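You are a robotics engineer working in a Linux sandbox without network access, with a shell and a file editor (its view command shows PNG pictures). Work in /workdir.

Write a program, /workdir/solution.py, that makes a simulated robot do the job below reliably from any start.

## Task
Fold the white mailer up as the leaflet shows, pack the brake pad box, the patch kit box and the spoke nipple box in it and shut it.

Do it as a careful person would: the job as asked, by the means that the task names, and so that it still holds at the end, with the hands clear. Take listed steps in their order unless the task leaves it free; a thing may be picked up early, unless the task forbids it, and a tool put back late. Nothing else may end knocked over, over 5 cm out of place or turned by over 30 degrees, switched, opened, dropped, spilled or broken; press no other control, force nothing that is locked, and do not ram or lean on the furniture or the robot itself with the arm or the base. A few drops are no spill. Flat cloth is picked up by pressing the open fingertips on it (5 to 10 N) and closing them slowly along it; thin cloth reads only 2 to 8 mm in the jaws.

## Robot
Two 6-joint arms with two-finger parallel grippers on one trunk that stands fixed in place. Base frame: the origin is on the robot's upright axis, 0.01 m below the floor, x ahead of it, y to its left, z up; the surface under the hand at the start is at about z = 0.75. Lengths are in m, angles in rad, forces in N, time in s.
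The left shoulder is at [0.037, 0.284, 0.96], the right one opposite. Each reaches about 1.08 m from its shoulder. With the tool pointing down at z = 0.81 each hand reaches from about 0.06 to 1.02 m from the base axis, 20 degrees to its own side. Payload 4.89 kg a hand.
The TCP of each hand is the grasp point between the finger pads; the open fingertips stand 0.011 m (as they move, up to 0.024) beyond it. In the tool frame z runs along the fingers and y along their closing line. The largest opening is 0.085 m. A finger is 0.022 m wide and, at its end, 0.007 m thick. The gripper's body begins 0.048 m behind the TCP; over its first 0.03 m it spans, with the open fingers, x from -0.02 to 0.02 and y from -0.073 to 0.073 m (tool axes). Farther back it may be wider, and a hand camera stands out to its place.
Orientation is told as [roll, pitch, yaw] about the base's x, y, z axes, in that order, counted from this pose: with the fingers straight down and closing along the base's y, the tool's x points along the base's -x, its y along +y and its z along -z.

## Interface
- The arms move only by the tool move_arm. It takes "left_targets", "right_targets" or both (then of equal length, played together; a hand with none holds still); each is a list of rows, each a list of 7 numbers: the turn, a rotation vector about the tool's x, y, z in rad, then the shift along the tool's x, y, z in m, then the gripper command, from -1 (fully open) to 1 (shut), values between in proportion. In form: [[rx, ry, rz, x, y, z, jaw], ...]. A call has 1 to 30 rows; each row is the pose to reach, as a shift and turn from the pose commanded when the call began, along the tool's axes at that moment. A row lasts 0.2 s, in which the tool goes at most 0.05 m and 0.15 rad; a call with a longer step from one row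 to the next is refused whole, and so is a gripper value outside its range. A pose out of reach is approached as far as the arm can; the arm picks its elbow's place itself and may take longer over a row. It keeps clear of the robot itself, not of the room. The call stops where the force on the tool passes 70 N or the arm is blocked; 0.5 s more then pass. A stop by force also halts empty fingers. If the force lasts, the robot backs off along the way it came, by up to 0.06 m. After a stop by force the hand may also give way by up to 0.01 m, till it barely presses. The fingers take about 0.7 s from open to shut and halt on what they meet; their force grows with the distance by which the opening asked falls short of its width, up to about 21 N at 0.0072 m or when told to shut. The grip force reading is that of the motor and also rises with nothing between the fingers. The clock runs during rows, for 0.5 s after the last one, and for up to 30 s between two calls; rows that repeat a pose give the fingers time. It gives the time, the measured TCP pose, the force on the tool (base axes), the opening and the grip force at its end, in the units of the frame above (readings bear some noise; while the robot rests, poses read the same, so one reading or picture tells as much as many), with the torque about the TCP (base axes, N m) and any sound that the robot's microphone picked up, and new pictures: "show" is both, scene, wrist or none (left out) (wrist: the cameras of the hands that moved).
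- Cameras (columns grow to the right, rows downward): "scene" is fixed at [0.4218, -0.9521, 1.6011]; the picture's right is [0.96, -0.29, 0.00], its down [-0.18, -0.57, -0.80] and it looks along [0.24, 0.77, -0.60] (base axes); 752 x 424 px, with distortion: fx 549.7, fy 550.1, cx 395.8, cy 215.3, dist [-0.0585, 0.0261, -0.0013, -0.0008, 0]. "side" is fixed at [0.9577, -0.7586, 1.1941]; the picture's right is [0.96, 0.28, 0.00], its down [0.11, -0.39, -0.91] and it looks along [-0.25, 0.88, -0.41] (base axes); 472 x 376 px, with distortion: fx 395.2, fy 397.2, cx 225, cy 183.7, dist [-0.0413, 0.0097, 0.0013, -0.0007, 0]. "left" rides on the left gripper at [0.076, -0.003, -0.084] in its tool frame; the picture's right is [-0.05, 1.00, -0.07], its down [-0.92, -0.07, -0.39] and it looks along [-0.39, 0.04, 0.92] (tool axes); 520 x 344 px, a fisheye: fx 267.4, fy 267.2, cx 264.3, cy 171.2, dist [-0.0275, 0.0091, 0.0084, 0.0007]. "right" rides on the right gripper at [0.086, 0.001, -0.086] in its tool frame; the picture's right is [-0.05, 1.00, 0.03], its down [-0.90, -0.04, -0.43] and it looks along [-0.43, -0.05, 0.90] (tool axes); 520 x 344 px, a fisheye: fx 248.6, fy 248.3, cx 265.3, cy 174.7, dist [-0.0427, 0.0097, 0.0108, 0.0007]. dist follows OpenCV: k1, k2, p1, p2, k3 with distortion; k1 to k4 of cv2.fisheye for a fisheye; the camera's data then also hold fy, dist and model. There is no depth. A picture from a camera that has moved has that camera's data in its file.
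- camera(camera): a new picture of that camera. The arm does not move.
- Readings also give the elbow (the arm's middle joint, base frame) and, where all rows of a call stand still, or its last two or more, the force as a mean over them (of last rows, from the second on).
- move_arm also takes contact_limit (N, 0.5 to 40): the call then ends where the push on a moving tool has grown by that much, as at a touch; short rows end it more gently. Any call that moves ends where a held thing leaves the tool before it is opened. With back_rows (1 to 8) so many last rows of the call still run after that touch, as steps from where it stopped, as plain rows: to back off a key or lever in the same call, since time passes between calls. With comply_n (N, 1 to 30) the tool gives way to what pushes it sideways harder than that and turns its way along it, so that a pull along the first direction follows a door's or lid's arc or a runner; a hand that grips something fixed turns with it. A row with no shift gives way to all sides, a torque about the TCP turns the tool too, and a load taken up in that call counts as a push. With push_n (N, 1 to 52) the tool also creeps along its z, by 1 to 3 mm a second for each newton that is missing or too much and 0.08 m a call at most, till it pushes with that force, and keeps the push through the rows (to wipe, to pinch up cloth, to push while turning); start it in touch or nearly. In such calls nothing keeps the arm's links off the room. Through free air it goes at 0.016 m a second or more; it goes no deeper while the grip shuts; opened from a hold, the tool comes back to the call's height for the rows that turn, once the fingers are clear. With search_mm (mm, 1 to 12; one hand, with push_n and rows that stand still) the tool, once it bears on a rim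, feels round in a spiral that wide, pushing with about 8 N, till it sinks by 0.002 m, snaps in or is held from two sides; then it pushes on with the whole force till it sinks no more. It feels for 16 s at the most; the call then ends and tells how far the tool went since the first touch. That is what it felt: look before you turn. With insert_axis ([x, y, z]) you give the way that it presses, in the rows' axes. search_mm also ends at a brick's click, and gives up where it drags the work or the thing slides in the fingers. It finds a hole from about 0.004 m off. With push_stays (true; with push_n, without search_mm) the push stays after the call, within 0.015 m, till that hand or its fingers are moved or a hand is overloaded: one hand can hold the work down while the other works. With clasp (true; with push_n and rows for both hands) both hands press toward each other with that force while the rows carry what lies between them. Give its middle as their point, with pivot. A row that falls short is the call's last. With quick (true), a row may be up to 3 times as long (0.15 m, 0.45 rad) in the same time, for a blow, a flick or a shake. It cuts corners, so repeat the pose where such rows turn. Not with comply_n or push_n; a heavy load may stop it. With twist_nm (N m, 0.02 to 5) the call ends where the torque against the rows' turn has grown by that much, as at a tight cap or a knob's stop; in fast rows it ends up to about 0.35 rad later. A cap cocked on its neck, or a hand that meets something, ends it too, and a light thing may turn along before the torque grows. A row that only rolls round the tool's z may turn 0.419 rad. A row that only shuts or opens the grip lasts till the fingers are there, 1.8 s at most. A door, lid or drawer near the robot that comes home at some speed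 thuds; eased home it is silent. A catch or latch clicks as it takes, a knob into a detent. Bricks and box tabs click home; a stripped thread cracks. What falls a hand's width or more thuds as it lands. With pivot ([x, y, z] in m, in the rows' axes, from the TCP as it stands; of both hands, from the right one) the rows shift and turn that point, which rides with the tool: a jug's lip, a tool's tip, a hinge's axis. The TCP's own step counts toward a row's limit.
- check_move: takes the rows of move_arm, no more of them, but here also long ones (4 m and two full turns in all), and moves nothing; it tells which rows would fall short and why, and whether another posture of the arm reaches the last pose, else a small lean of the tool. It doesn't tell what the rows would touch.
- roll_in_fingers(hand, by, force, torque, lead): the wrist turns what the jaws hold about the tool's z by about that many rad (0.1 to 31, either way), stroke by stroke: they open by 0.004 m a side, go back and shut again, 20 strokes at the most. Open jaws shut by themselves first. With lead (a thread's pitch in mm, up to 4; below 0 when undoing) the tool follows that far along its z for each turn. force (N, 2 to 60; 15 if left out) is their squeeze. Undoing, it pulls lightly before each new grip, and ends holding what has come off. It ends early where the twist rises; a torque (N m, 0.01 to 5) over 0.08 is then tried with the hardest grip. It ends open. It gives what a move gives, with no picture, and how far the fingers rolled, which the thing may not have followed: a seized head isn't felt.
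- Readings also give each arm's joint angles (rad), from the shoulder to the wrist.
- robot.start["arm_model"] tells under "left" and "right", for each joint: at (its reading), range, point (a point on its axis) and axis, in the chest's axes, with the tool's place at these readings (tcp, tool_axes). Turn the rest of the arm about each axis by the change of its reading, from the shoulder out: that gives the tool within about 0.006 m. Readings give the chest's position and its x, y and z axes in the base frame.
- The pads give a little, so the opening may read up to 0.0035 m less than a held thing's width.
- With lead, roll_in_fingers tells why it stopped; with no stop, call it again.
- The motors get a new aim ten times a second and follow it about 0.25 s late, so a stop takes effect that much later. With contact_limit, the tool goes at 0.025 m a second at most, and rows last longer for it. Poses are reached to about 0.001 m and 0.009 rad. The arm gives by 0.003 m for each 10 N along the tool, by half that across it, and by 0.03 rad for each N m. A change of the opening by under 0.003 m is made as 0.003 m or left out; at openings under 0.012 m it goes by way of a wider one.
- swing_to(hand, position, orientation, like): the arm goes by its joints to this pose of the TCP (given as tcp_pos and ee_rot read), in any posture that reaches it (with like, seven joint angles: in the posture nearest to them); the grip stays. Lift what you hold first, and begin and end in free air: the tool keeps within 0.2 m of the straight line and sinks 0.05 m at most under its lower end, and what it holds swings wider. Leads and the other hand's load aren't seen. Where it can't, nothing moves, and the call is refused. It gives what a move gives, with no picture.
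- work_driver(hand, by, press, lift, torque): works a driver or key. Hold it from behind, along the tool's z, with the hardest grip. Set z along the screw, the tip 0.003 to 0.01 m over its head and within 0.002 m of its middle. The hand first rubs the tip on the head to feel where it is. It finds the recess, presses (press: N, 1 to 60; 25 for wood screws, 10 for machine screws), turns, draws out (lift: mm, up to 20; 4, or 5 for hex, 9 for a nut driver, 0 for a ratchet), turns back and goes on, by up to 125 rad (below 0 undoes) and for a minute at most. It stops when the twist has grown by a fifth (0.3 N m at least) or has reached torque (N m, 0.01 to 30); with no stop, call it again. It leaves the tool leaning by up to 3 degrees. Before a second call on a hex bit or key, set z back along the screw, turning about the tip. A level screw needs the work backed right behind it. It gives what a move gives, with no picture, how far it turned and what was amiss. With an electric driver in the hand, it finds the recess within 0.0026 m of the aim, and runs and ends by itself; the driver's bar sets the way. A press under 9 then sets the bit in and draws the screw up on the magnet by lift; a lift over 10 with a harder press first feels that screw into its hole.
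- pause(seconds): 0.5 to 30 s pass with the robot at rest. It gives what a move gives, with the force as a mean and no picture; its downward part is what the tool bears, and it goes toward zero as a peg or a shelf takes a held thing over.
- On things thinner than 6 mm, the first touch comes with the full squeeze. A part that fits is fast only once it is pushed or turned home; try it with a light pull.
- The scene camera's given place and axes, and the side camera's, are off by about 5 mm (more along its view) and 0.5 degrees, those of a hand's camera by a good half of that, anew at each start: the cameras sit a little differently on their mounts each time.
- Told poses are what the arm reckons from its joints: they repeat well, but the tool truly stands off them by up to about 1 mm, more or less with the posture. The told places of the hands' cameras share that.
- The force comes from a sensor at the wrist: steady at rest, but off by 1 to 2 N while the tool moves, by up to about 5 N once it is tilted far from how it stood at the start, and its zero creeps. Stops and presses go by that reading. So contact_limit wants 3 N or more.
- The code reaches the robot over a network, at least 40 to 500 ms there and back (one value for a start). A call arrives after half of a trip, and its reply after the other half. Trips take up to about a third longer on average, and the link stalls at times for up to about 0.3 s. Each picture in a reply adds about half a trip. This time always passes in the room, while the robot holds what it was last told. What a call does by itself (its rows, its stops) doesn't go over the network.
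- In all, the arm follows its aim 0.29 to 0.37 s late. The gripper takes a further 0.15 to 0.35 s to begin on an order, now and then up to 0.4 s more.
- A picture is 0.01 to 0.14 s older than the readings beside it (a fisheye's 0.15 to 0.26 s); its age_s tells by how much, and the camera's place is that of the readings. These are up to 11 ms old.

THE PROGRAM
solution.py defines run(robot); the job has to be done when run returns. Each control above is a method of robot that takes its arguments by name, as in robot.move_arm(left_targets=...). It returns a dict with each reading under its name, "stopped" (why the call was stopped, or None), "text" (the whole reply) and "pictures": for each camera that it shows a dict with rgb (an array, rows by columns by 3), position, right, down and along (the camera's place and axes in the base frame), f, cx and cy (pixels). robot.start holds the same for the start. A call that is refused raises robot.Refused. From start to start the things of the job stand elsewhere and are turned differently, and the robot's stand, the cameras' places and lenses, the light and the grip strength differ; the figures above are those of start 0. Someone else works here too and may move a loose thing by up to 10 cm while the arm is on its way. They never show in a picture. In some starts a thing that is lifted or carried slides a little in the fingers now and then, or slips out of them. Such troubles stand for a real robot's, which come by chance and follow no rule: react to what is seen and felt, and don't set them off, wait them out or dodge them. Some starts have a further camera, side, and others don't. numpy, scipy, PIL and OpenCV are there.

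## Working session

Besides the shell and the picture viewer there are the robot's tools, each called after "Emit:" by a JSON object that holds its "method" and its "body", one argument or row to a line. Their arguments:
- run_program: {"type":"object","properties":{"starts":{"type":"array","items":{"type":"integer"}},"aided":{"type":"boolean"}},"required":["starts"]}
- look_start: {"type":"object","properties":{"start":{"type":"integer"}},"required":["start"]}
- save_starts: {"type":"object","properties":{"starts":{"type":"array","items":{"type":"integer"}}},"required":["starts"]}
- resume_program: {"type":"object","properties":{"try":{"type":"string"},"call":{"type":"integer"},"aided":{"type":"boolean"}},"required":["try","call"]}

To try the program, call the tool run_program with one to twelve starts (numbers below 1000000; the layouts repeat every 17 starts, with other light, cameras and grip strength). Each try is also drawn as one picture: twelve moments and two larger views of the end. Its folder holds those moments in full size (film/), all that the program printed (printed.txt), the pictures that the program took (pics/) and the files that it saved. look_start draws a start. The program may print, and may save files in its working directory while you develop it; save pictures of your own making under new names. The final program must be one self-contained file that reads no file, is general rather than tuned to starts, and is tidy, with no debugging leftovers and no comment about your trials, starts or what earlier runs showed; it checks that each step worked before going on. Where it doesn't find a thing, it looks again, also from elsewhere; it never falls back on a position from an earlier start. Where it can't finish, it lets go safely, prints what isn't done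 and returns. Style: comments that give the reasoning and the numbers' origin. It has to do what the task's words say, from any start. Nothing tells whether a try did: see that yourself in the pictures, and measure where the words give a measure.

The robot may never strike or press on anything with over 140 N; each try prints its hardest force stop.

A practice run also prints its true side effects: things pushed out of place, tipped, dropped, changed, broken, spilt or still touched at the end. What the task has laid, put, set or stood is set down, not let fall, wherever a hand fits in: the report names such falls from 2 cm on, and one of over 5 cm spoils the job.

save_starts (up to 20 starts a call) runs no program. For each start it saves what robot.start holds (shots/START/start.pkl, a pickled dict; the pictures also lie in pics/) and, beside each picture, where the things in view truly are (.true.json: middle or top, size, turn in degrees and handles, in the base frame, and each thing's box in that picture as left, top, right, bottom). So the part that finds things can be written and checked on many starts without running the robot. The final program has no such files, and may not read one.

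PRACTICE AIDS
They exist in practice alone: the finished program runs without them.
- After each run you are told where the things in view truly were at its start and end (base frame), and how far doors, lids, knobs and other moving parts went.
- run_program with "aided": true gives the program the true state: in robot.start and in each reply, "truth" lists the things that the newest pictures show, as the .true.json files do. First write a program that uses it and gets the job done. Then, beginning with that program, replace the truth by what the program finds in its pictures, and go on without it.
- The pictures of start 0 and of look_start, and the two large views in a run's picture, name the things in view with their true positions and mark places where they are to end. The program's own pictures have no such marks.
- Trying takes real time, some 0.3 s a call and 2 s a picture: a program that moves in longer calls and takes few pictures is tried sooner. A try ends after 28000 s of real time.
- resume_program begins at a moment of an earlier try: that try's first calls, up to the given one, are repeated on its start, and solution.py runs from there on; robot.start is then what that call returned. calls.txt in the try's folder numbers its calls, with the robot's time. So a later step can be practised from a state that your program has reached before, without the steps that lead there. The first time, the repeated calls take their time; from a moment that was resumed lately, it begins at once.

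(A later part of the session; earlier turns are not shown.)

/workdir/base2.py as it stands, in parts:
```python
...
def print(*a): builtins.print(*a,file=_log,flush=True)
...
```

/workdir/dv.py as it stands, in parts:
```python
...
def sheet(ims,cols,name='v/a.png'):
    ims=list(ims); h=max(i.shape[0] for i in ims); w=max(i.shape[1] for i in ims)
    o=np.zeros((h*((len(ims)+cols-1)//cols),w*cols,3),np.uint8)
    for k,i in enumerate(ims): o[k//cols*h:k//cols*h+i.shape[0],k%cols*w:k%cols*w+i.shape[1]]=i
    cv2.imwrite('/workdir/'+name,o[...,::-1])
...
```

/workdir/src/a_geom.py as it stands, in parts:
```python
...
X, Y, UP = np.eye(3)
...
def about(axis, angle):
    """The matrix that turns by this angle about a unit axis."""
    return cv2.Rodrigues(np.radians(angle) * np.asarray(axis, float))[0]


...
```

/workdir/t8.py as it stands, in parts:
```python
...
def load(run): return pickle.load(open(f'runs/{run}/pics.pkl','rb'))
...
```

```bash
cd /workdir && W=260 ./lg 032_start6 0 120
```

```text
[5] circle:680 l[20.3 49.1 140.7] F[-0.1 0.3 0. ] g85.3/0 
[7] circle:680 l[19.3 20.4 139.7] F[0.2 0.1 0.1] g85.3/0 
[11] circle:680 r[19.9 -50.2 140. ] F[0.6 -0.9 0.5] g85.3/0 
[13] circle:680 r[20.2 -19.9 140.3] F[0.6 -0.1 0.8] g85.3/0 
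[19] pin:707 l[-20.1 -25.2 68.6] F[1.8 -1. 2.2] g0.0/73 
[20] pin:708 l[-20.4 -25.1 8.9] F[1.7 -1.1 1.8] g0.0/72 
[21] pin:709 l[-20.4 -25. 7.8] F[-7. -2.4 31.5] g0.0/80 
[22] lift_edge:743 r[160.9 -96.1 72.3] F[-0. 0.1 0.6] g85.3/0 
[23] lift_edge:744 r[182. -97.4 11.5] F[1.1 -0.3 0.5] g85.3/0 
[24] lift_edge:747 r[181.8 -97. 2.1] F[0.8 0. 2.3] g85.3/0 TOUCH
[25] lift_edge:755 r[176.5 -95.5 2.1] F[1.5 -0.5 1.3] g85.3/0 
[26] lift_edge:761 r[176.2 -95.3 2.1] F[7.2 -0.4 0.7] g85.3/1 
[28] lift_edge:768 r[13.5 -94.5 162.7] F[0.4 -0.4 0.6] g85.3/0 
[29] lift_edge:769 r[116. -94.9 125.3] F[-0.4 0.5 0.9] g85.3/0 
[30] lift_edge:771 r[126.2 -94.4 172.3] F[0.6 -0.3 -0.3] g85.3/0 
[31] let_go:723 l[-20.6 -2.1 46.5] F[1.9 -1.3 1.7] g0.0/72 
 LOOK 33 lift_back:785 1s q0.53 B=-0 Lid=0 d[-0.1 0.6 0. ] ERR[0.3 -0.6 -0.1] 
[34] pin:707 l[-19.4 -25.1 68.9] F[1.7 -1.1 1.8] g0.0/72 
[35] pin:708 l[-20.5 -25.8 8.9] F[1.7 -1.2 2.1] g0.0/72 
[36] pin:709 l[-20.4 -25.6 8. ] F[-7.3 -2.7 31.6] g0.0/81 
[37] lift_edge:743 r[161.4 -96.9 72. ] F[0. -0.1 0.4] g85.3/0 
[38] lift_edge:744 r[182. -97.6 12.1] F[0.6 0.8 0.4] g85.3/0 
[39] lift_edge:747 r[181.3 -97. 2.4] F[1. 0.5 2.3] g85.3/1 TOUCH
[40] lift_edge:755 r[176.6 -95.6 2.4] F[2.3 -0. 1.5] g85.3/0 
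[41] lift_edge:761 r[176.4 -95.5 2.5] F[7.5 -0.6 0.6] g85.6/1 
[43] lift_edge:768 r[13.8 -94.1 162.9] F[1. 0.3 0.1] g85.3/0 B=3 
[44] lift_edge:769 r[117. -94.2 125.3] F[1.1 0.3 0.6] g85.3/0 
[45] lift_edge:771 r[127.4 -94.8 172.2] F[0.2 0.6 0.4] g85.3/0 
[46] let_go:723 l[-19.9 -2.7 46.6] F[1.8 -1.3 1.3] g0.0/72 white=[-1 1 5]-0/3 
 LOOK 48 lift_back:785 1s q0.51 B=-0 Lid=0 d[0.7 1.1 -0. ] ERR[0.7 0. -0.1] F:4/0 B:-0/4
[49] pin:707 l[-20.5 -25. 68.6] F[1.9 -0.6 2. ] g0.0/72 
[50] pin:708 l[-19.9 -25.2 8.9] F[1.8 -1.1 2.2] g0.0/72 white=[-1 0 2]0/0 
[51] pin:709 l[-19.8 -25.2 7.8] F[-7.2 -2.2 31.7] g0.0/80 
[52] lift_edge:743 r[162.1 -98.1 72.3] F[0.5 0.1 0.6] g85.3/0 
[53] lift_edge:744 r[182.1 -97.7 12.2] F[1.2 1.1 0.5] g85.3/0 
[54] lift_edge:747 r[181.7 -97.5 2.2] F[1.5 0.6 2.3] g85.3/0 B=1 TOUCH
[55] lift_edge:755 r[176.3 -95.6 2.3] F[2. -0.4 1. ] g85.3/0 
[56] lift_edge:761 r[176.1 -95.5 2.6] F[8.1 -0.6 0.8] g85.6/1 
[58] lift_edge:768 r[14.1 -95.7 166.2] F[2.3 -2.7 6.4] g85.6/1 B=81 Lid=13 rW=4 
[59] lift_edge:769 r[117.4 -95.5 127.9] F[3.6 -2.3 4.2] g85.3/1 B=48 Lid=3 rW=0 
[60] lift_edge:771 r[126.6 -95.3 171.8] F[0.4 0.2 -0.4] g85.3/0 B=34 Lid=0 
[61] let_go:723 l[-19.7 -2.7 46.7] F[2. -1.2 1.7] g0.0/72 
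 LOOK 63 lift_back:785 1s q0.53 B=34 Lid=0 d[-0.1 -0.8 -0. ] ERR[0.3 -1.4 -0.1] 
[64] pin:707 l[9.5 -30.7 68.8] F[1.4 -0.9 1.7] g0.0/72 
[65] pin:708 l[10.7 -29.9 8.6] F[1.6 -1.1 2.2] g0.0/71 
[66] pin:709 l[11. -29.6 7.6] F[-7.2 -2.6 30.3] g0.0/80 
[67] lift_front:789 r[-130.2 -70.5 189.6] F[0. -0.8 0.4] g0.0/72 
[68] lift_edge:743 r[-117.1 -29.8 70.4] F[0.6 -0.2 0.7] g0.0/72 
[69] lift_edge:744 r[-136.4 -29.6 10. ] F[-0.2 0.3 0.2] g0.0/73 
[70] lift_edge:747 r[-136.9 -30.2 -0.4] F[0.5 0.3 3.3] g0.0/72 TOUCH
[71] lift_edge:755 r[-132.8 -29.7 -0.4] F[-4.3 -0.2 3.3] g0.0/81 
[72] lift_edge:761 r[-131.3 -29.9 -0.6] F[-8.7 -0. 3.9] g0.0/81 white=[1 2 1]0/0 
[73] lift_edge:761 r[-130. -30.2 -0.4] F[-9.4 0.4 3.8] g0.0/81 
[74] lift_edge:761 r[-128. -29.8 -0.5] F[-11.9 -1.1 4.9] g0.0/81 white=[4 2 1]1/0 
[75] lift_edge:761 r[-127.9 -29.9 -0.4] F[-13.2 0.8 4.9] g0.0/81 
[76] lift_edge:768 r[-63.6 -29.3 59.3] F[0.1 -0.2 0.2] g0.0/72 
[77] lift_edge:769 r[-102. -29.6 45.2] F[0.7 0.4 0.8] g0.0/72 
[78] lift_edge:771 r[-111.2 -29.8 92. ] F[0.6 -0.1 0.9] g0.0/72 
[79] let_go:723 l[10.4 -7.5 44.6] F[1.1 -1.1 1.6] g0.0/72 
 LOOK 81 lift_front:792 1s q0.55 F=1 d[3.6 0.4 0.7] ERR[0.3 -1. -0.1] 
[82] pin:707 l[9.3 -29.4 68.8] F[1.4 -1. 2. ] g0.0/72 
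[83] pin:708 l[10.6 -30.2 9.2] F[1.7 -1.3 2.2] g0.0/72 
[84] pin:709 l[10.9 -30.1 7.8] F[-7.6 -2.4 30.4] g0.0/81 
[85] lift_front:789 r[-131.3 -70.7 190.3] F[1.1 0. 0.3] g0.0/72 
[86] lift_edge:743 r[-116.4 -29.2 70.2] F[0.6 0.4 0.7] g0.0/72 
[87] lift_edge:744 r[-136.5 -30.2 10.1] F[0.4 0.3 0.1] g0.0/73 
[88] lift_edge:747 r[-137. -30.1 -0.6] F[0.9 1.1 2.3] g0.0/73 TOUCH
[89] lift_edge:755 r[-132.3 -29.5 -0.7] F[-4.9 0. 2.7] g0.0/81 
[90] lift_edge:761 r[-130.7 -29.7 -0.3] F[-8.3 0.4 3.9] g0.0/81 
[91] lift_edge:761 r[-129.8 -30. -0.3] F[-9.9 0. 4.2] g0.0/81 white=[2 2 1]0/0 
[92] lift_edge:761 r[-129.2 -30. -0.5] F[-10.8 0.3 4.2] g0.0/81 
[93] lift_edge:761 r[-129.1 -30. -0.5] F[-11.9 0.4 4.5] g0.0/81 
[94] lift_edge:768 r[-63.6 -29.5 58.7] F[0.5 0.4 0.4] g0.0/72 white=[4 2 1]0/0 
[95] lift_edge:769 r[-102. -29.5 45. ] F[1.4 0.2 1. ] g0.0/73 
[96] lift_edge:771 r[-111.7 -29.6 91.6] F[1.1 0.4 -0.4] g0.0/72 
[97] let_go:723 l[10.7 -7.5 44.5] F[1.7 -1.4 2.2] g0.0/72 white=[2 2 1]0/0 
 LOOK 99 lift_front:792 0s q0.54 F=2 d[3.5 0. 0.5] ERR[0.4 -1.1 -0.1] 
[100] pin:707 l[9.4 -30.4 68.6] F[1.4 -1. 1.7] g0.0/72 
[101] pin:708 l[10.6 -30.3 8.6] F[1.7 -0.9 2.2] g0.0/72 
[102] pin:709 l[10.9 -30.3 7.6] F[-4.9 -2.8 31.4] g0.0/80 
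[103] lift_front:789 r[-131.2 -70.6 189.8] F[2.2 -0.1 0.5] g0.0/71 
[104] lift_edge:743 r[-117.1 -29.8 70.7] F[0.9 0.7 0.2] g0.0/70 
[105] lift_edge:744 r[-136.3 -29.7 10. ] F[-0.6 0.2 0.8] g0.0/71 
[106] lift_edge:747 r[-137.3 -30.3 -0.5] F[0. 0.2 2.8] g0.0/70 TOUCH
[107] lift_edge:755 r[-132.9 -29.9 -0.6] F[-3.6 0.1 2.9] g0.0/82 
[108] lift_edge:761 r[-131.7 -30.4 -0.5] F[-7.6 -0.2 3.9] g0.0/80 white=[1 1 1]1/0 
[109] lift_edge:761 r[-129.5 -29.9 -0.4] F[-10.1 -1.2 5.2] g0.0/81 white=[3 2 1]1/0 
[110] lift_edge:761 r[-129.5 -29.9 -0.4] F[-11.6 0.5 5.3] g0.0/81 
[111] lift_edge:761 r[-128.5 -30.1 -0.5] F[-12. -0.3 5.2] g0.0/81 
[112] lift_edge:761 r[-127.6 -30.2 -0.6] F[-12.3 0.2 4.8] g0.0/81 
[113] lift_edge:768 r[-62.2 -30.3 59.3] F[0.1 0.3 0.5] g0.0/70 white=[5 2 1]1/0 
[114] lift_edge:769 r[-100.5 -30.1 45.2] F[0.6 -0.3 0.8] g0.0/70 
[115] lift_edge:771 r[-109.9 -30.2 91.4] F[1.2 -0.2 0.1] g0.0/70 
[116] let_go:723 l[10.4 -7.2 44. ] F[1.8 -0.8 1.8] g0.0/72 white=[3 3 1]1/0 
 LOOK 118 lift_front:792 0s q0.54 F=1 d[3.5 0.5 0.7] ERR[0.2 -1. -0.1] 
```

```bash
cd /workdir && W=200 ./lg 035_start6 0 220; tail -30 solution.py; for r in 0 14 7 9 10; do echo == $r; grep -E "lift_edge:(755|761|768)" runs/032_start$r/log.txt | sed 's/  */ /g; s/\[ /[/g' | cut -c1-130; done
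```

```text
[70] load:1387 r[-137.3 -30. 10.1] F[0.6 0.2 0.6] g0.0/73 B=34 
[71] load:1387 r[-137. -30.2 -0.6] F[1.3 0.7 2.6] g0.0/72 TOUCH
[72] load:1388 r[-132.2 -29.7 -0.7] F[-4. -0.6 2.3] g0.0/81 
[73] load:1392 r[-131. -29.8 -0.5] F[-9.7 -0.5 3.7] g0.0/81 white=[2 2 1]0/0 
[74] load:1392 r[-129.6 -29.6 -0.5] F[-9.3 0.3 3.5] g0.0/80 
[75] load:1392 r[-129.6 -29.6 -0.5] F[-12.3 0.1 4.2] g0.0/81 
PROBE loaded [-129.6 -29.6 -0.5] [-12.3 0.1 4.2] [2.5 -1.7 29.4]
[76] main:1397 r[-129.3 -29.8 -0.4] F[-10.7 1.1 -0.1] g0.0/81 
PROBE [-129.3 -29.8 -0.4] [-10.7 1.1 -0.1] 0.0 0.0
[77] main:1397 r[-129.2 -30. 0.3] F[-11. 1.2 -0.3] g0.0/81 
PROBE [-129.2 -30. 0.3] [-11. 1.2 -0.3] 0.7 0.8
[78] main:1397 r[-129.3 -29.9 2.2] F[-10.6 1. -0.9] g0.0/80 F=2 
PROBE [-129.3 -29.9 2.2] [-10.6 1. -0.9] 2.4 2.7
[79] main:1397 r[-129.1 -30.3 3.5] F[-10.2 1.6 -1. ] g0.0/81 F=4 
PROBE [-129.1 -30.3 3.5] [-10.2 1.6 -1. ] 3.5 3.9
[80] main:1397 r[-128.8 -30.3 5.4] F[-10.7 -1.1 -0.6] g0.0/80 
PROBE [-128.8 -30.3 5.4] [-10.7 -1.1 -0.6] 4.9 5.5
[81] main:1397 r[-128.7 -30.1 6.5] F[-11.1 -0.6 -1. ] g0.0/81 F=6 
PROBE [-128.7 -30.1 6.5] [-11.1 -0.6 -1. ] 6.1 6.9
[82] main:1397 r[-128.5 -30. 8.2] F[-10.2 1.3 -0.9] g0.0/80 F=8 
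PROBE [-128.5 -30. 8.2] [-10.2 1.3 -0.9] 7.7 8.7
[83] main:1397 r[-128.4 -30. 9.2] F[-11.3 -1.4 -0.8] g0.0/81 
PROBE [-128.4 -30. 9.2] [-11.3 -1.4 -0.8] 8.5 9.6
[84] main:1398 r[-135.4 -30.1 11.1] F[1.4 0.4 0.9] g0.0/72 F=0 
[85] load:1387 r[-136.8 -30. 9.9] F[1.2 0.7 0.7] g0.0/72 
[86] load:1387 r[-137. -29.9 -0.4] F[0.4 -0.5 1.4] g0.0/72 TOUCH
[87] load:1388 r[-130.7 -29.9 -0.2] F[0.2 0.6 0.2] g0.0/72 
[88] load:1392 r[-128.9 -29.9 -0.4] F[-2.4 0.8 2.2] g0.0/81 
[89] load:1392 r[-128.9 -29.9 -0.3] F[-10.1 -2.4 2.3] g0.0/81 
[90] load:1392 r[-127.9 -29.6 -0.3] F[-15.5 -1.4 4.8] g0.0/81 white=[4 2 1]1/0 
[91] load:1392 r[-126.1 -29.5 -0.3] F[-15.8 0.1 4.8] g0.0/81 white=[6 3 1]1/0 
[92] load:1392 r[-125.9 -29.6 -0.3] F[-17.4 0.2 5.2] g0.0/81 
[93] load:1392 r[-124.7 -29.6 -0.6] F[-17.7 -1.9 5.4] g0.0/81 
[94] load:1392 r[-123.3 -29.9 -0.4] F[-17.2 -0.3 5.6] g0.0/81 white=[9 3 1]1/0 
[95] load:1392 r[-123.3 -29.8 -0.4] F[-20.1 -3.3 6.7] g0.0/80 
PROBE loaded [-123.3 -29.8 -0.4] [-20.1 -3.3 6.7] [9.2 1.9 29.4]
[96] main:1397 r[-123.1 -29.8 -0.4] F[-18.9 -1.9 2.3] g0.0/80 
PROBE [-123.1 -29.8 -0.4] [-18.9 -1.9 2.3] 0.0 0.0
[97] main:1397 r[-122.9 -29.9 -0.2] F[-18.6 -1.4 0.3] g0.0/81 
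PROBE [-122.9 -29.9 -0.2] [-18.6 -1.4 0.3] 0.1 0.1
[98] main:1397 r[-122.8 -29.9 2. ] F[-18.4 -1.3 0.4] g0.0/81 F=2 
PROBE [-122.8 -29.9 2. ] [-18.4 -1.3 0.4] 2.1 2.4
[99] main:1397 r[-122.6 -29.9 3.3] F[-18.9 -2.1 0.4] g0.0/80 
PROBE [-122.6 -29.9 3.3] [-18.9 -2.1 0.4] 3.2 3.6
[100] main:1397 r[-122.8 -29.8 4.9] F[-18.8 -1.7 -0.3] g0.0/81 F=4 
PROBE [-122.8 -29.8 4.9] [-18.8 -1.7 -0.3] 4.5 5.1
[101] main:1397 r[-122.5 -29.9 6.4] F[-19.2 -2.1 0.1] g0.0/81 F=6 
PROBE [-122.5 -29.9 6.4] [-19.2 -2.1 0.1] 5.8 6.5
[102] main:1397 r[-122. -29.9 7.8] F[-18.7 -1.9 -0.4] g0.0/81 
PROBE [-122. -29.9 7.8] [-18.7 -1.9 -0.4] 7.4 8.3
[103] main:1397 r[-121.8 -29.9 9.8] F[-18.9 -2.1 0.2] g0.0/80 F=9 
PROBE [-121.8 -29.9 9.8] [-18.9 -2.1 0.2] 8.9 10.0
[104] main:1398 r[-125.5 -29.7 11. ] F[0.7 0. 0.5] g0.0/72 F=0 
    if RESUME:
        m,j.mounts,j.whites,j.cartons,j.arms.aims=pickle.loads(RESUME); j.adopt(m)
Job.__init__=_init
_run=run
def run(robot):
    global SPY
    SPY=Spy(robot)
    try: main(SPY)
    finally: pickle.dump(SPY.pics,open('pics.pkl','wb')); pickle.dump(SPY.states,open('states.pkl','wb'))
def main(robot): _run(robot)
OFFSET=69; RESUME=b'\x80\x04\x95\xab\x05\x00\x00\x00\x00\x00\x00(}\x94(\x8c\x05floor\x94G\x00\x00\x00\x00\x00\x00\x00\x00\x8c\x05front\x94\x8c\x16numpy._core.multiarray\x94\x8c\x06scalar\x94\x93\x94\x8c\x05numpy\x94\x8c\x05dtype\x94\x93\x94\x8c\x02f8\x94\x89\x88\x87\x94R\x94(K\x03\x8c\x01<\x94NNNJ\xff\xff\xff\xffJ\xff\xff\xff\xffK\x00t\x94bC\x08\x94\x8b\x06@lM\xfd?\x94\x86\x94R\x94\x8c\x04back\x94h\x05h\x0bC\x08\x06\xe5\xa1\xaar\x0eA@\x94\x86\x94R\x94\x8c\x03lid\x94h\x05h\x0bC\x08j\xdf\xacn\xe9\xd2\xce?\x94\x86\x94R\x94\x8c\x04flap\x94h\x05h\x0bC\x08\x0cv\x96[Av\xda\xbf\x94\x86\x94R\x94\x8c\x0eleft front ear\x94h\x05h\x0bC\x08\xf6\xc5\xc9i\x18\\\xe2?\x94\x86\x94R\x94\x8c\rleft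 back ear\x94h\x05h\x0bC\x08\xbe`\xdb\x1b\xee\xbc\xe9\xbf\x94\x86\x94R\x94\x8c\tleft wing\x94h\x05h\x0bC\x089w{\xd3\xb9\xa1\xf1\xbf\x94\x86\x94R\x94\x8c\nleft outer\x94h\x05h\x0bC\x08Z\xf4\xc9\x16y\x08\xd7\xbf\x94\x86\x94R\x94\x8c\x08left top\x94h\x05h\x0bC\x08n\xc4+{\x92@\xb8?\x94\x86\x94R\x94\x8c\nleft inner\x94h\x05h\x0bC\x08\xd2s*IE\x1c\xb6?\x94\x86\x94R\x94\x8c\x0fright front ear\x94h\x05h\x0bC\x08|\x17\x14x\xc0\xc5\xf0?\x94\x86\x94R\x94\x8c\x0eright back ear\x94h\x05h\x0bC\x08\x9aL\xf5+\xa0Y\xc0\xbf\x94\x86\x94R\x94\x8c\nright wing\x94h\x05h\x0bC\x08m\x16|\x18\xdb\xa4\xf0?\x94\x86\x94R\x94\x8c\x0bright outer\x94h\x05h\x0bC\x08\xcc\x05\x948\xb6\x83\xd0?\x94\x86\x94R\x94\x8c\tright top\x94h\x05h\x0bC\x08\xfc\x8f\x1a\x04\x90X\xaa?\x94\x86\x94R\x94\x8c\x0bright inner\x94h\x05h\x0bC\x08\x00S\xa6\xddZ\\i\xbf\x94\x86\x94R\x94\x8c\x01x\x94h\x05h\x0bC\x08\xcd6]\x0f\xb4\xfd\x86@\x94\x86\x94R\x94\x8c\x01y\x94h\x05h\x0bC\x08I>`GS\xb3Q@\x94\x86\x94R\x94\x8c\x01z\x94h\x05h\x0bC\x08l\x17QGr!\x87@\x94\x86\x94R\x94\x8c\x03yaw\x94h\x05h\x0bC\x08s\xa4\xb90\xf4\r1\xc0\x94\x86\x94R\x94u}\x94(K\x01h\x03\x8c\x0c_reconstruct\x94\x93\x94h\x06\x8c\x07ndarray\x94\x93\x94K\x00\x85\x94C\x01b\x94\x87\x94R\x94(K\x01K\x06\x85\x94h\x0b\x89C0\xad\xcb\x16%1\xd5\xfe\xbf\x9b\x86\xf7\xdbPp\xd8?\x9b\xc7\x16~D\x0e\xd0\xbf\xe4\x880\x98\x05\xd8\xab\xbf\xbe\xc1nY\x1d\xa6\xbd?\xf7\x90\xf85\xdcf\xa4?\x94t\x94bJ\xff\xff\xff\xffh_haK\x00\x85\x94hc\x87\x94R\x94(K\x01K\x06\x85\x94h\x0b\x89C0zdrG\xb7d\t@\x17@\xd8\xa2\tP\xe5\xbf\xc4\xeb\xa2i\x1cJ\x01\xc0\x06\x1f\x8e"OG\xa3\xbf\x01\x85\xb3B\xe8\xbb\xc7?\xbd\xf1\xe3L\x92\xec\xcc?\x94t\x94bu}\x94(K\x01h_haK\x00\x85\x94hc\x87\x94R\x94(K\x01K\x03\x85\x94h\x0b\x89C\x18\x00\x00\x00\x00\x00\xc0m@\x00\x00\x00\x00\x00@l@\x00\x00\x00\x00\x00\xf0l@\x94t\x94bJ\xff\xff\xff\xffh_haK\x00\x85\x94hc\x87\x94R\x94(K\x01K\x03\x85\x94h\x0b\x89C\x18\x00\x00\x00\x00\x00\xa0o@\x00\x00\x00\x00\x00\x00p@\x00\x00\x00\x00\x00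 n@\x94t\x94bu}\x94(\x8c\rbrake pad box\x94N\x8c\rpatch kit box\x94N\x8c\x10spoke nipple box\x94Nu}\x94(K\x01h_haK\x00\x85\x94hc\x87\x94R\x94(K\x01K\x03\x85\x94h\x0b\x89C\x18\x00\x00\x00\x00\x00(\x87@ffffffI@gffff\xfe\x87@\x94t\x94bh_haK\x00\x85\x94hc\x87\x94R\x94(K\x01K\x03K\x03\x86\x94h\x0b\x89CH\xd0\xf3\xaa\xc8\x01~\xd0?\xd3]\xbcB\x1c\x95\xee?\xf94\x1c\xaa\x924\xc2\xbf\xe5%K\xdehs\xea?(\x11\x1c\x9ca\xd5\xd2\xbf\x00\xb9>\x92#\xb4\xde\xbf\x94\xb34\x9d\xd8\x02\xe0\xbf@8z\x17!\xd3x?\x9a\x80\xa1\x8f\xa9\xb4\xeb\xbf\x94t\x94bh\x05h\x0bC\x08\x00\x00\x00\x00\x00\x00\x00\x00\x94\x86\x94R\x94\x87\x94J\xff\xff\xff\xffh_haK\x00\x85\x94hc\x87\x94R\x94(K\x01K\x03\x85\x94h\x0b\x89C\x18\xcd\xcc\xcc\xcc\xcc\xa4\x82@\x9a\x99\x99\x99\x99\x99T@33333+\x88@\x94t\x94bh_haK\x00\x85\x94hc\x87\x94R\x94(K\x01K\x03K\x03\x86\x94h\x0b\x89CH\xdd\xfb\xe9\x93\x88\x94\xee\xbf\xd7#6\x1c\x1c\xda\xd2?\xfcv\xedy\xf6MS?\x97\xf3\x7f\xfe%\xda\xd2?hg\x83\x8bx\x94\xee?\x1emx\x9dePo?\x00\x00\x00\x00\x00\x00\x00\x00c\xd4\xef\xf5Jbp?\x95\xd6\t9\xef\xff\xef\xbf\x94t\x94bh\x05h\x0bC\x08\x00\x00\x00\x00\x00\x00\x00\x00\x94\x86\x94R\x94\x87\x94ut\x94.'
def main(robot):
    j=Job(robot); a=j.arms
    
    s=RIGHT; R=tool(s)
    def F(): return SPY.T['white mailer front wall']['now']
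    def load(N):
        a.go(s,[(vec(-137,-30,10),R,0)]); a.feel(s,[(vec(-137,-30,-1.5),R,0)],step=3,limit=3)
        a.move(s,[a.pose(s,6*X)],step=3,hold=2)
        for _ in range(9):
            f=a.force(s); m=N+f[0]+.4*max(f[2],0)
            if m<1: break
            a.move(s,[a.pose(s,min(3,.3+m/2.5)*X)],hold=2)
        log('PROBE loaded',a.tip(s),a.force(s),a.force(-s))
    for N in(11,17):
        load(N)
        for i in range(8):
            a.move(s,[a.pose(s,1.5*UP+X*.02*(2*i+1))]); log('PROBE',a.tip(s),a.force(s),F(),round(64.7*sin(F()),1))
        a.move(s,[a.pose(s,-12*X)])
    
== 0
[25|49] lift_edge:755 l[177.7 96. 3.3] F[2.1 1.8 2.9] g85.0/0 
[26|50] lift_edge:761 l[177.5 95.9 3.3] F[7.8 0.9 1.5] g85.4/0 
[28|60] lift_edge:768 l[15. 95.7 166.1] F[1.8 1.8 4.4] g85.0/0 B=82 Lid=12 lW=4 
[41|85] lift_edge:755 l[-131. 30.4 -1.6] F[-0.2 0.1 -0.1] g0.0/16 
[42|86] lift_edge:761 l[-129.3 30.5 -1.8] F[-4.4 -0.1 0.3] g0.0/11 white=[3 -1 2]-1/0 
[43|87] lift_edge:761 l[-128.5 30.3 -1.6] F[-7.8 1.1 1.3] g0.0/11 
[44|88] lift_edge:761 l[-127.2 30.4 -1.7] F[-11. 0.4 1.4] g0.0/11 white=[5 -1 2]-1/0 
[45|94] lift_edge:768 l[-63.3 29.6 59.2] F[-2.9 -0.3 1. ] g0.0/11 F=89 
[117|274] lift_edge:755 r[0.5 -238.6 0.4] F[-0.8 -2.2 2.6] g0.0/15 
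[118|275] lift_edge:761 r[0.5 -237.7 0.2] F[0.7 -3.8 2.6] g0.0/11 
[119|276] lift_edge:761 r[0.7 -237.4 0.2] F[-0.4 -5.3 2.9] g0.0/11 white=[0 2 2]0/0 
[121|286] lift_edge:768 r[-0.2 -102.1 129.9] F[-0.1 -0.4 -0.3] g0.0/11 rO=80 rT=16 rI=7 
[140|314] lift_edge:755 l[0.3 238.7 0.3] F[-0.5 2.7 2.8] g0.0/17 
[141|316] lift_edge:761 l[0.2 237.2 0.5] F[-0.1 5.3 2.7] g0.0/11 
[142|317] lift_edge:761 l[0.5 236.7 0.5] F[0. 6.5 2.8] g0.0/11 white=[1 -2 3]0/0 
[144|326] lift_edge:768 l[-0.7 102.4 130.7] F[-0.1 1.8 -0.2] g0.0/12 lO=80 lT=15 lI=8 
== 14
[25|52] lift_edge:755 r[177.6 -95.5 3.7] F[3.8 -1. 0.8] g85.1/1 
[26|54] lift_edge:761 r[177.5 -95.5 3.7] F[6.8 0.5 -0.5] g85.1/0 
[28|63] lift_edge:768 r[16.2 -94.9 167.8] F[1.4 -2.7 7.5] g85.6/0 B=80 Lid=13 rW=5 
[41|86] lift_edge:755 r[-131.7 -30.1 -1.6] F[-3.3 0.1 1.2] g0.0/41 
[42|88] lift_edge:761 r[-131.5 -30.1 -1.6] F[-11.9 -2. 1.8] g0.0/42 
[43|93] lift_edge:768 r[-67.6 -30. 58.6] F[-3.1 1.4 0.8] g0.0/41 F=89 white=[2 0 2]0/0 
[115|282] lift_edge:755 r[-0.1 -238.4 1.1] F[-0.7 -2.2 3.6] g0.0/41 
[116|283] lift_edge:761 r[0.1 -237.7 1. ] F[0. -3.8 3.4] g0.0/42 
[117|285] lift_edge:761 r[0.2 -237.5 1. ] F[-0.1 -4.9 3.6] g0.0/40 
[118|286] lift_edge:761 r[0.2 -236.7 1.1] F[0. -5.3 3.1] g0.0/41 white=[1 2 3]0/0 
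[120|296] lift_edge:768 r[-0.7 -102.1 130.6] F[0.4 -1. -0.1] g0.0/41 rO=82 rT=12 rI=7 
[139|326] lift_edge:755 l[-0.6 238.8 1.2] F[-0.4 2.9 2.7] g0.0/41 
[140|327] lift_edge:761 l[-0.2 237.7 1.1] F[-0.9 5.7 2.7] g0.0/41 white=[0 -2 3]-0/0 
[142|337] lift_edge:768 l[-0.8 104. 131.1] F[0.3 1.4 0.4] g0.0/40 lO=82 lT=10 lI=7 
== 7
[25|54] lift_edge:755 r[176.9 -96. 1. ] F[3.9 -1.1 1.4] g85.2/1 
[26|56] lift_edge:761 r[176.6 -96.2 1. ] F[6.5 -1.2 0.7] g85.2/1 
[28|65] lift_edge:768 r[15.6 -95.9 163.7] F[1.3 -3.3 6.3] g85.6/0 B=82 Lid=12 rW=5 
[42|92] lift_edge:755 r[-131.2 -29.7 -1. ] F[-2.6 -0.4 2.9] g0.0/39 
[43|93] lift_edge:761 r[-130.8 -30. -0.9] F[-9.4 -1.9 5.3] g0.0/44 
[44|95] lift_edge:761 r[-130. -29.9 -1.2] F[-11.6 -2.1 6. ] g0.0/44 
[45|96] lift_edge:761 r[-129.8 -30. -1.2] F[-13. 0.1 6.5] g0.0/43 white=[4 -1 1]0/0 
[46|98] lift_edge:761 r[-129.5 -30. -1.2] F[-13.5 0.2 6.6] g0.0/44 
[47|103] lift_edge:768 r[-64.3 -30.1 58. ] F[-3.4 -1. 2.3] g0.0/43 F=89 white=[6 -1 1]0/0 
[119|294] lift_edge:755 r[-0.2 -237.6 -1.3] F[-0.4 0.3 -0.1] g0.0/44 
[120|295] lift_edge:761 r[-0. -236.6 -0.9] F[0.1 -3.2 -0.1] g0.0/44 
[121|296] lift_edge:761 r[0.3 -235.7 -0.8] F[0.4 -5.5 0.4] g0.0/44 
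[123|306] lift_edge:768 r[0.2 -101.3 129. ] F[-0.6 -0.2 -0.5] g0.0/43 
[132|323] lift_edge:755 r[0.2 -238.8 -1.1] F[-0.8 -1.3 2.1] g0.0/43 
[133|325] lift_edge:761 r[0.3 -237.3 -1.2] F[-1.7 -3.2 2.3] g0.0/44 
[134|326] lift_edge:761 r[0.8 -236.2 -1.1] F[-0.3 -6.5 1.9] g0.0/44 white=[1 3 1]1/0 
[136|336] lift_edge:768 r[-0. -102.4 128.8] F[-0.9 -1.1 0.2] g0.0/44 rbE=86 rO=79 rT=16 rI=8 
[155|368] lift_edge:755 l[-0.4 238.8 -0.5] F[0.5 3.9 2.9] g0.0/44 
[156|370] lift_edge:761 l[-0.4 238.5 -0.4] F[0.9 6.8 4.4] g0.0/44 
[158|379] lift_edge:768 l[0.5 103.9 130.2] F[0.7 0.5 1.6] g0.0/44 lO=74 lT=23 lI=12 
== 9
[25|52] lift_edge:755 r[177.1 -95.2 2.9] F[3.2 -1.5 1.5] g85.2/1 
[26|53] lift_edge:761 r[176.9 -95.1 2.9] F[6.9 -1.2 0.6] g85.2/0 
[28|62] lift_edge:768 r[15. -94.7 164.3] F[1.4 -1.4 3.7] g85.2/0 B=83 Lid=11 rW=4 
[42|88] lift_edge:755 r[-132.4 -30.3 0.3] F[-5.9 -0.4 3.2] g0.0/52 
[43|89] lift_edge:761 r[-132.3 -30.3 0.4] F[-15. -1. 5.9] g0.0/51 
[44|94] lift_edge:768 r[-68.7 -29.6 59.7] F[-3.1 0.9 2.1] g0.0/52 F=90 
== 10
[25|54] lift_edge:755 l[176.9 95.4 2.8] F[4.4 1.4 1.9] g85.3/0 
[26|55] lift_edge:761 l[176.8 95.2 2.7] F[6.6 3. 1.8] g85.3/0 
[28|65] lift_edge:768 l[14.4 95.8 163.2] F[1.3 1.8 1.2] g85.3/0 B=84 Lid=10 lW=5 
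[42|91] lift_edge:755 l[-131.5 30.2 -0. ] F[-2.7 1. 3.7] g0.0/67 
[43|92] lift_edge:761 l[-130. 30.2 0.1] F[-6.3 0.6 2.9] g0.0/67 white=[3 -1 2]0/0 
[44|94] lift_edge:761 l[-128.1 29.8 0.3] F[-8.9 0.3 2.9] g0.0/67 white=[5 -1 2]-1/0 
[45|95] lift_edge:761 l[-128. 29.9 0.3] F[-11.3 -1.8 2.4] g0.0/67 
[46|100] lift_edge:768 l[-64.8 29.6 65.7] F[-4.5 5.1 20.9] g0.0/67 F=87 white=[7 -2 2]-1/0 
```

```bash
cd /workdir && ls shots | tr '\n' ' '; cat > t11.py <<'E'
from dv import *
import os
for s in sorted(os.listdir('shots'),key=int):
    T={}
    for f in glob.glob(f'shots/{s}/**/*.true.json',recursive=True):
        d=json.load(open(f)); d=d if isinstance(d,list) else d.get('things',d)
        for t in d: T[t['name']]=t
    m=T['white mailer']; yaw=m['yaw']+90; c=np.array(m['centre'])*1000; R=about(UP,yaw)
    o=[]
    for k,t in T.items():
        if k.startswith('white mailer'): continue
        p=R.T@(np.array(t.get('centre',t.get('top')))*1000-c)
        o.append(f"{k[:6]}({p[0]:.0f},{p[1]:.0f},{(t['yaw']-yaw+90)%180-90:.0f})"+(str([round(1000*v) for v in t['size']]) if 'table' in k or 'bench' in k or s=='0' else ''))
    print(s,f'({c[0]:.0f},{c[1]:.0f},{yaw:.0f})',' '.join(sorted(o)))
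E
python3 t11.py
```

```text
0 1 10 1006 1010 11 12 13 14 15 16 17 18 2 23 27 3 34 4 40 44 5 50007 6 7 8 9 0 (609,14,15) brake (35,335,26)[86, 43, 16] patch (26,-317,65)[65, 39, 15] spoke (192,-236,77)[56, 41, 17]
1 (626,3,-14) brake (2,328,-83) patch (18,-289,77) spoke (98,-282,-78)
2 (648,1,-10) brake (-0,377,63) patch (53,-337,82) spoke (180,-259,85)
3 (581,47,-3) brake (132,289,-33) patch (-16,-291,39) spoke (62,-370,65)Traceback (most recent call last):
  File "/workdir/t11.py", line 13, in <module>
    o.append(f"{k[:6]}({p[0]:.0f},{p[1]:.0f},{(t['yaw']-yaw+90)%180-90:.0f})"+(str([round(1000*v) for v in t['size']]) if 'table' in k or 'bench' in k or s=='0' else ''))
                                               ~^^^^^^^
KeyError: 'yaw'
```

```bash
cd /workdir && sed -i "s/(t\['yaw'\]-yaw+90)/(t.get('yaw',0)-yaw+90)/" t11.py && python3 t11.py | sed 's/folded[^)]*)//'; ls shots/0 shots/0/pics
```

```text
0 (609,14,15) brake (35,335,26)[86, 43, 16] patch (26,-317,65)[65, 39, 15] spoke (192,-236,77)[56, 41, 17]
1 (626,3,-14) brake (2,328,-83) patch (18,-289,77) spoke (98,-282,-78)
2 (648,1,-10) brake (-0,377,63) patch (53,-337,82) spoke (180,-259,85)
3 (581,47,-3) brake (132,289,-33) patch (-16,-291,39) spoke (62,-370,65)
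4 (434,-68,-18) brake (-114,417,30) orange(389,-394,18) patch (83,-241,-81) spoke (211,-181,-66)
5 (646,-29,-19) brake (-130,348,46) orange(410,-393,19) patch (113,-274,-84) spoke (209,-222,-76)
6 (734,70,-17) brake (-137,295,55) patch (129,-353,-62) spoke (193,-311,-52)
7 (395,-101,32) brake (187,251,62) patch (-163,-234,63) spoke (-85,-283,17)
8 (704,60,-9) brake (123,292,6) patch (-100,-279,61) spoke (10,-341,54)
9 (372,-33,-4) brake (-52,409,-74) mailer(433,173,84) orange(325,-448,4) patch (91,-214,-84) spoke (200,-229,-63)
10 (377,22,36) brake (227,340,-65) mailer(382,-249,42) orange(-66,-580,-36) patch (-117,-260,54) spoke (-21,-286,49)
11 (602,-2,10) brake (63,352,-83) patch (-10,-322,63) spoke (88,-334,74)
12 (605,-47,35) brake (181,283,76) patch (-132,-216,51) spoke (-31,-327,55)
13 (432,57,-15) brake (-129,316,-84) patch (141,-295,-75) spoke (264,-263,-41)
14 (733,-20,-4) brake (45,304,-2) patch (87,-265,64) spoke (163,-214,75)
15 (422,-29,-3) brake (96,266,-38) orange(184,-628,3) patch (-3,-346,77) spoke (101,-358,70)
16 (600,-4,-9) brake (-69,323,49) patch (59,-313,-81) spoke (180,-332,-79)
17 (609,14,15) brake (35,335,26) patch (26,-317,65) spoke (192,-236,77)
18 (626,3,-14) brake (2,328,-83) patch (18,-289,77) spoke (98,-282,-78)
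23 (734,70,-17) brake (-137,295,55) patch (129,-353,-62) spoke (193,-311,-52)
27 (377,22,36) brake (227,340,-65) orange(-66,-580,-36) patch (-117,-260,54) spoke (-21,-286,49)
34 (609,14,15) brake (35,335,26) patch (26,-317,65) spoke (192,-236,77)
40 (734,70,-17) brake (-137,295,55) patch (129,-353,-62) spoke (193,-311,-52)
44 (377,22,36) brake (227,340,-65) orange(-66,-580,-36) patch (-117,-260,54) spoke (-21,-286,49)
1006 (581,47,-3) brake (132,289,-33) patch (-16,-291,39) spoke (62,-370,65)
1010 (395,-101,32) brake (187,251,62) mailer(346,-260,50) patch (-163,-234,63) spoke (-85,-283,17)
50007 (377,22,36) brake (227,340,-65) mailer(382,-249,42) orange(-66,-580,-36) patch (-117,-260,54) spoke (-21,-286,49)
shots/0:
pics
start.pkl

shots/0/pics:
000_left.json
000_left.png
000_left.true.json
000_right.json
000_right.png
000_right.true.json
000_scene.json
000_scene.png
000_scene.true.json
000_side.json
000_side.png
000_side.true.json
```

```bash
cd /workdir && python3 -c "
from dv import *
ims=[cv2.imread(f'shots/{s}/pics/000_scene.png')[...,::-1] for s in (10,9,12,4)]
sheet(ims,2)"
```

```text
(no output)
```

View /workdir/v/a.png

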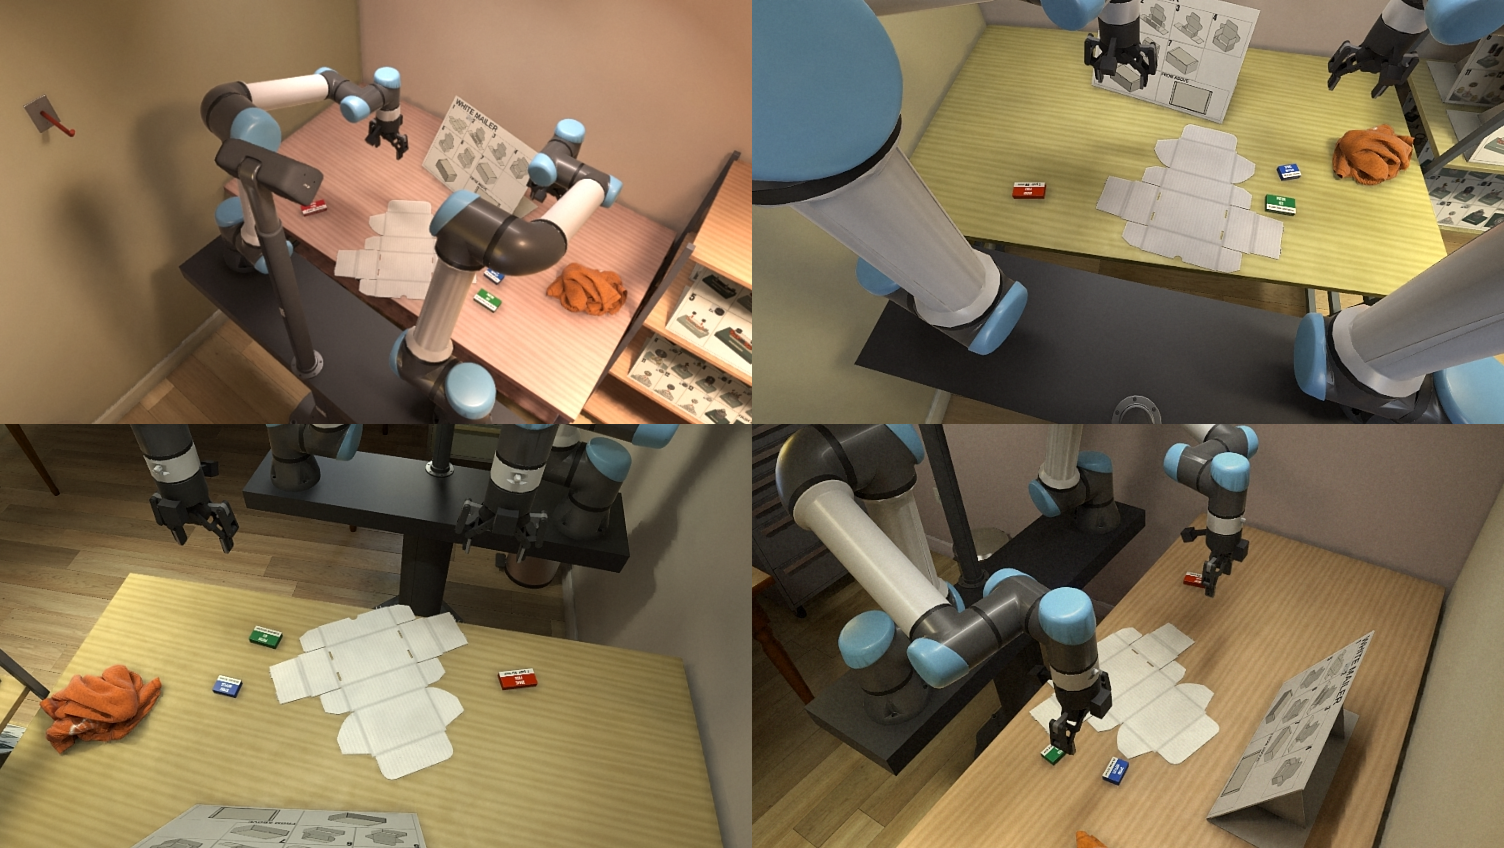

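```bash
cd /workdir && for r in 9 7 10; do echo == $r; cat runs/032_start$r/printed.txt | tail -2; tail -14 runs/032_start$r/log.txt | sed 's/  */ /g; s/\[ /[/g' | cut -c1-220; done; grep -c . runs/032_start14/calls.txt; sed -n 100,103p runs/032_start14/calls.txt | cut -c1-300
```

```text
== 9
Stopped, because the right arm met something on its way. Not done: folding it, packing it, shutting it
 LOOK 89 fold_ear:868 1s q0.42 B=79 Lid=-5 lfE=90 d[-0. 0.1 0. ] ERR[-0.4 0.2 -0.1] F:83/90 lfE:90/93 rfE:-3/-13 rbE:-2/-19
[90|228] let_go:721 r[-57.1 -20.9 37.9] F[-0.7 -1.1 1.9] g34.8/0 
[91|230] let_go:723 r[-57.1 -47.1 87. ] F[-1. -0.4 1.5] g34.8/0 
[92|232] park:638 r[-40.5 -200.5 189.7] F[-0.6 -0.4 0.9] g85.2/0 
 LOOK 93 fold_tray:973 1s q0.38 F=88 B=78 Lid=-4 d[-0.3 -0.8 -0.2] ERR[-0.5 -0.5 -0.2] rfE:-4/-13
[94|234] hold_front:714 l[-57.5 74.7 111.3] F[-0.7 0.7 4.1] g40.0/0 
[95|236] hold_front:715 l[-57.1 21.6 37.6] F[-0.3 0.8 4.2] g40.0/0 
[96|238] hold_front:716 l[-56.9 21.8 38.1] F[0.5 0.8 4. ] g2.9/57 
[97|239] hold_front:717 l[-56.3 22.5 38.1] F[1.1 -0.3 4.6] g3.2/56 
[98|240] park:638 r[-39.8 -199.8 189.8] F[-0.9 -0.1 1.6] g85.2/0 white=[0 2 3]-0/0 STOP the force on the tool passed its limit a
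[99|242] withdraw:1266 l[-56. 23. 38.3] F[-0.2 0.1 3.5] g17.9/0 
[100|247] withdraw:1267 l[-55.5 80.7 120. ] F[-0.4 0.1 3.3] g17.9/0 
[101|248] withdraw:1266 r[-39.7 -199.7 189.8] F[-0.8 -0.1 1.4] g85.2/0 
[102|253] withdraw:1267 r[-39.9 -242.3 280.2] F[-0.5 -0.9 0.9] g85.2/0 
== 7
Stopped, because the left arm met something on its way. Not done: packing it, shutting it
[200|479] seat_side:941 r[-2.8 -86.6 79.7] F[-0.2 0.2 0. ] g0.0/44 
[201|483] seat_side:942 r[-2.5 -86.8 66.5] F[-2.4 2.7 19.3] g0.0/44 rT=88 rI=91 click, click 
[202|484] seat_side:943 r[-3.8 -87. 109.3] F[-0.3 0.4 -0.4] g0.0/43 
[203|487] park:638 r[-39.7 -200.2 189.2] F[0.2 2.2 -1.1] g85.2/0 Lid=-7 
 LOOK 204 roll:959 2s q0.31 rO=89 rT=88 rI=87 B=90 Lid=-8 d[0.1 -0. 0.1] ERR[0.1 -1.1 -0.3] lbE:86/90 lT:90/92 rI:87/91
[205|490] let_go:721 l[-55.9 21.2 35.7] F[-0.6 -0.6 -1.9] g34.8/0 
[206|492] let_go:723 l[-56.2 46.9 84.5] F[-0.2 -0.3 -2.2] g34.8/0 
[207|494] park:638 l[-39.8 200.1 190.3] F[-0.5 -0.3 -1.8] g85.2/0 
 LOOK 208 fold_tray:973 1s q0.34 F=90 B=89 Lid=-6 d[-0.4 -0.9 0.1] ERR[-0.6 -1.7 -0.2] lbE:86/90 lT:90/92 rI:88/91
[210|497] survey:1027 l[-38.6 189.4 203.4] F[-0.2 -0.1 -1.6] g85.2/0 STOP the arm was blocked (forearm on somethin
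[211|499] withdraw:1266 l[-38.6 189.3 203.5] F[-0.4 -0.1 -1.7] g85.2/0 
[212|501] withdraw:1267 l[-37.2 184.1 212.9] F[-0.5 -0.1 -1.8] g85.2/0 STOP the arm was blocked (forearm on somethin
[213|503] withdraw:1266 r[-39.7 -199.4 189.1] F[-0.3 1.2 -1.3] g85.2/0 
[214|508] withdraw:1267 r[-39.9 -242.2 279.2] F[0.1 1.6 -1.3] g85.2/0 
== 10
Stopped, because the left arm doesn't reach. Not done: folding it, packing it, shutting it
[73|193] park:638 r[-39.9 -200.1 190.1] F[0.5 -1.2 -1.2] g85.3/0 
[74|195] hold_front:714 r[-57.4 -73.5 112.4] F[0.5 -1.4 -1.2] g40.5/0 
[75|196] hold_front:715 r[-56.8 -22.5 37.7] F[-0.1 -1.3 -0.6] g40.5/0 
[76|198] hold_front:716 r[-56.7 -22.4 37.9] F[-0. -1.4 -1.4] g2.7/72 F=90 
[77|199] hold_front:717 r[-56.5 -22.4 37.8] F[-0.8 -0.4 5. ] g2.7/71 
[78|200] park:638 l[-40.3 199.9 190.2] F[0. -0.1 -0.1] g85.3/0 
 LOOK 79 fold_tray:969 1s q0.34 F=90 B=81 Lid=-1 d[-0.5 0.2 0.4] ERR[-1.1 0.6 0.3] B:81/85 Lid:-1/-6 rfE:1/-5 rbE:-2/-13
[80|203] fold_ear:862 l[-11.2 200.1 171.5] F[0.2 0.1 -0.3] g51.3/0 B=84 
[81|205] fold_ear:862 l[-11.2 198.6 168.3] F[0.3 -0.2 -0.1] g0.0/43 
[82|206] fold_ear:862 l[-11.2 198.6 168.3] F[0.1 0. -0.2] g0.0/43 
[83|208] withdraw:1266 l[-11.3 198.6 168.3] F[0.5 -0.2 -0.4] g14.9/0 
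[84|209] withdraw:1267 l[-10.7 202.7 176. ] F[0.3 -0.2 -0.5] g14.9/0 
[85|211] withdraw:1266 r[-56.1 -22. 36.1] F[-0.1 -1.3 -1.4] g18.1/0 F=86 
[86|216] withdraw:1267 r[-56.7 -79.6 118.2] F[0.1 -1.1 -2. ] g18.1/0 
337
100 248.4 s move_arm
101 251.1 s move_arm
102 252.7 s move_arm
103 254.2 s move_arm
```

```bash
cd /workdir && ls runs/032_start7 runs/032_start7/film; grep -h "blocked" runs/032_start7/log.txt | cut -c1-260
```

```text
runs/032_start7:
calls.txt
film
film.png
log.txt
pics
pics.pkl
printed.txt
solution.py
states.pkl

runs/032_start7/film:
00_0s.png
01_25s.png
02_51s.png
03_79s.png
04_103s.png
05_129s.png
06_162s.png
07_215s.png
08_277s.png
09_342s.png
10_426s.png
11_508s.png
[210|497] survey:1027 l[-38.6 189.4 203.4] F[-0.2 -0.1 -1.6] g85.2/0   STOP the arm was blocked (forearm on somethin
[212|501] withdraw:1267 l[-37.2 184.1 212.9] F[-0.5 -0.1 -1.8] g85.2/0   STOP the arm was blocked (forearm on somethin
```

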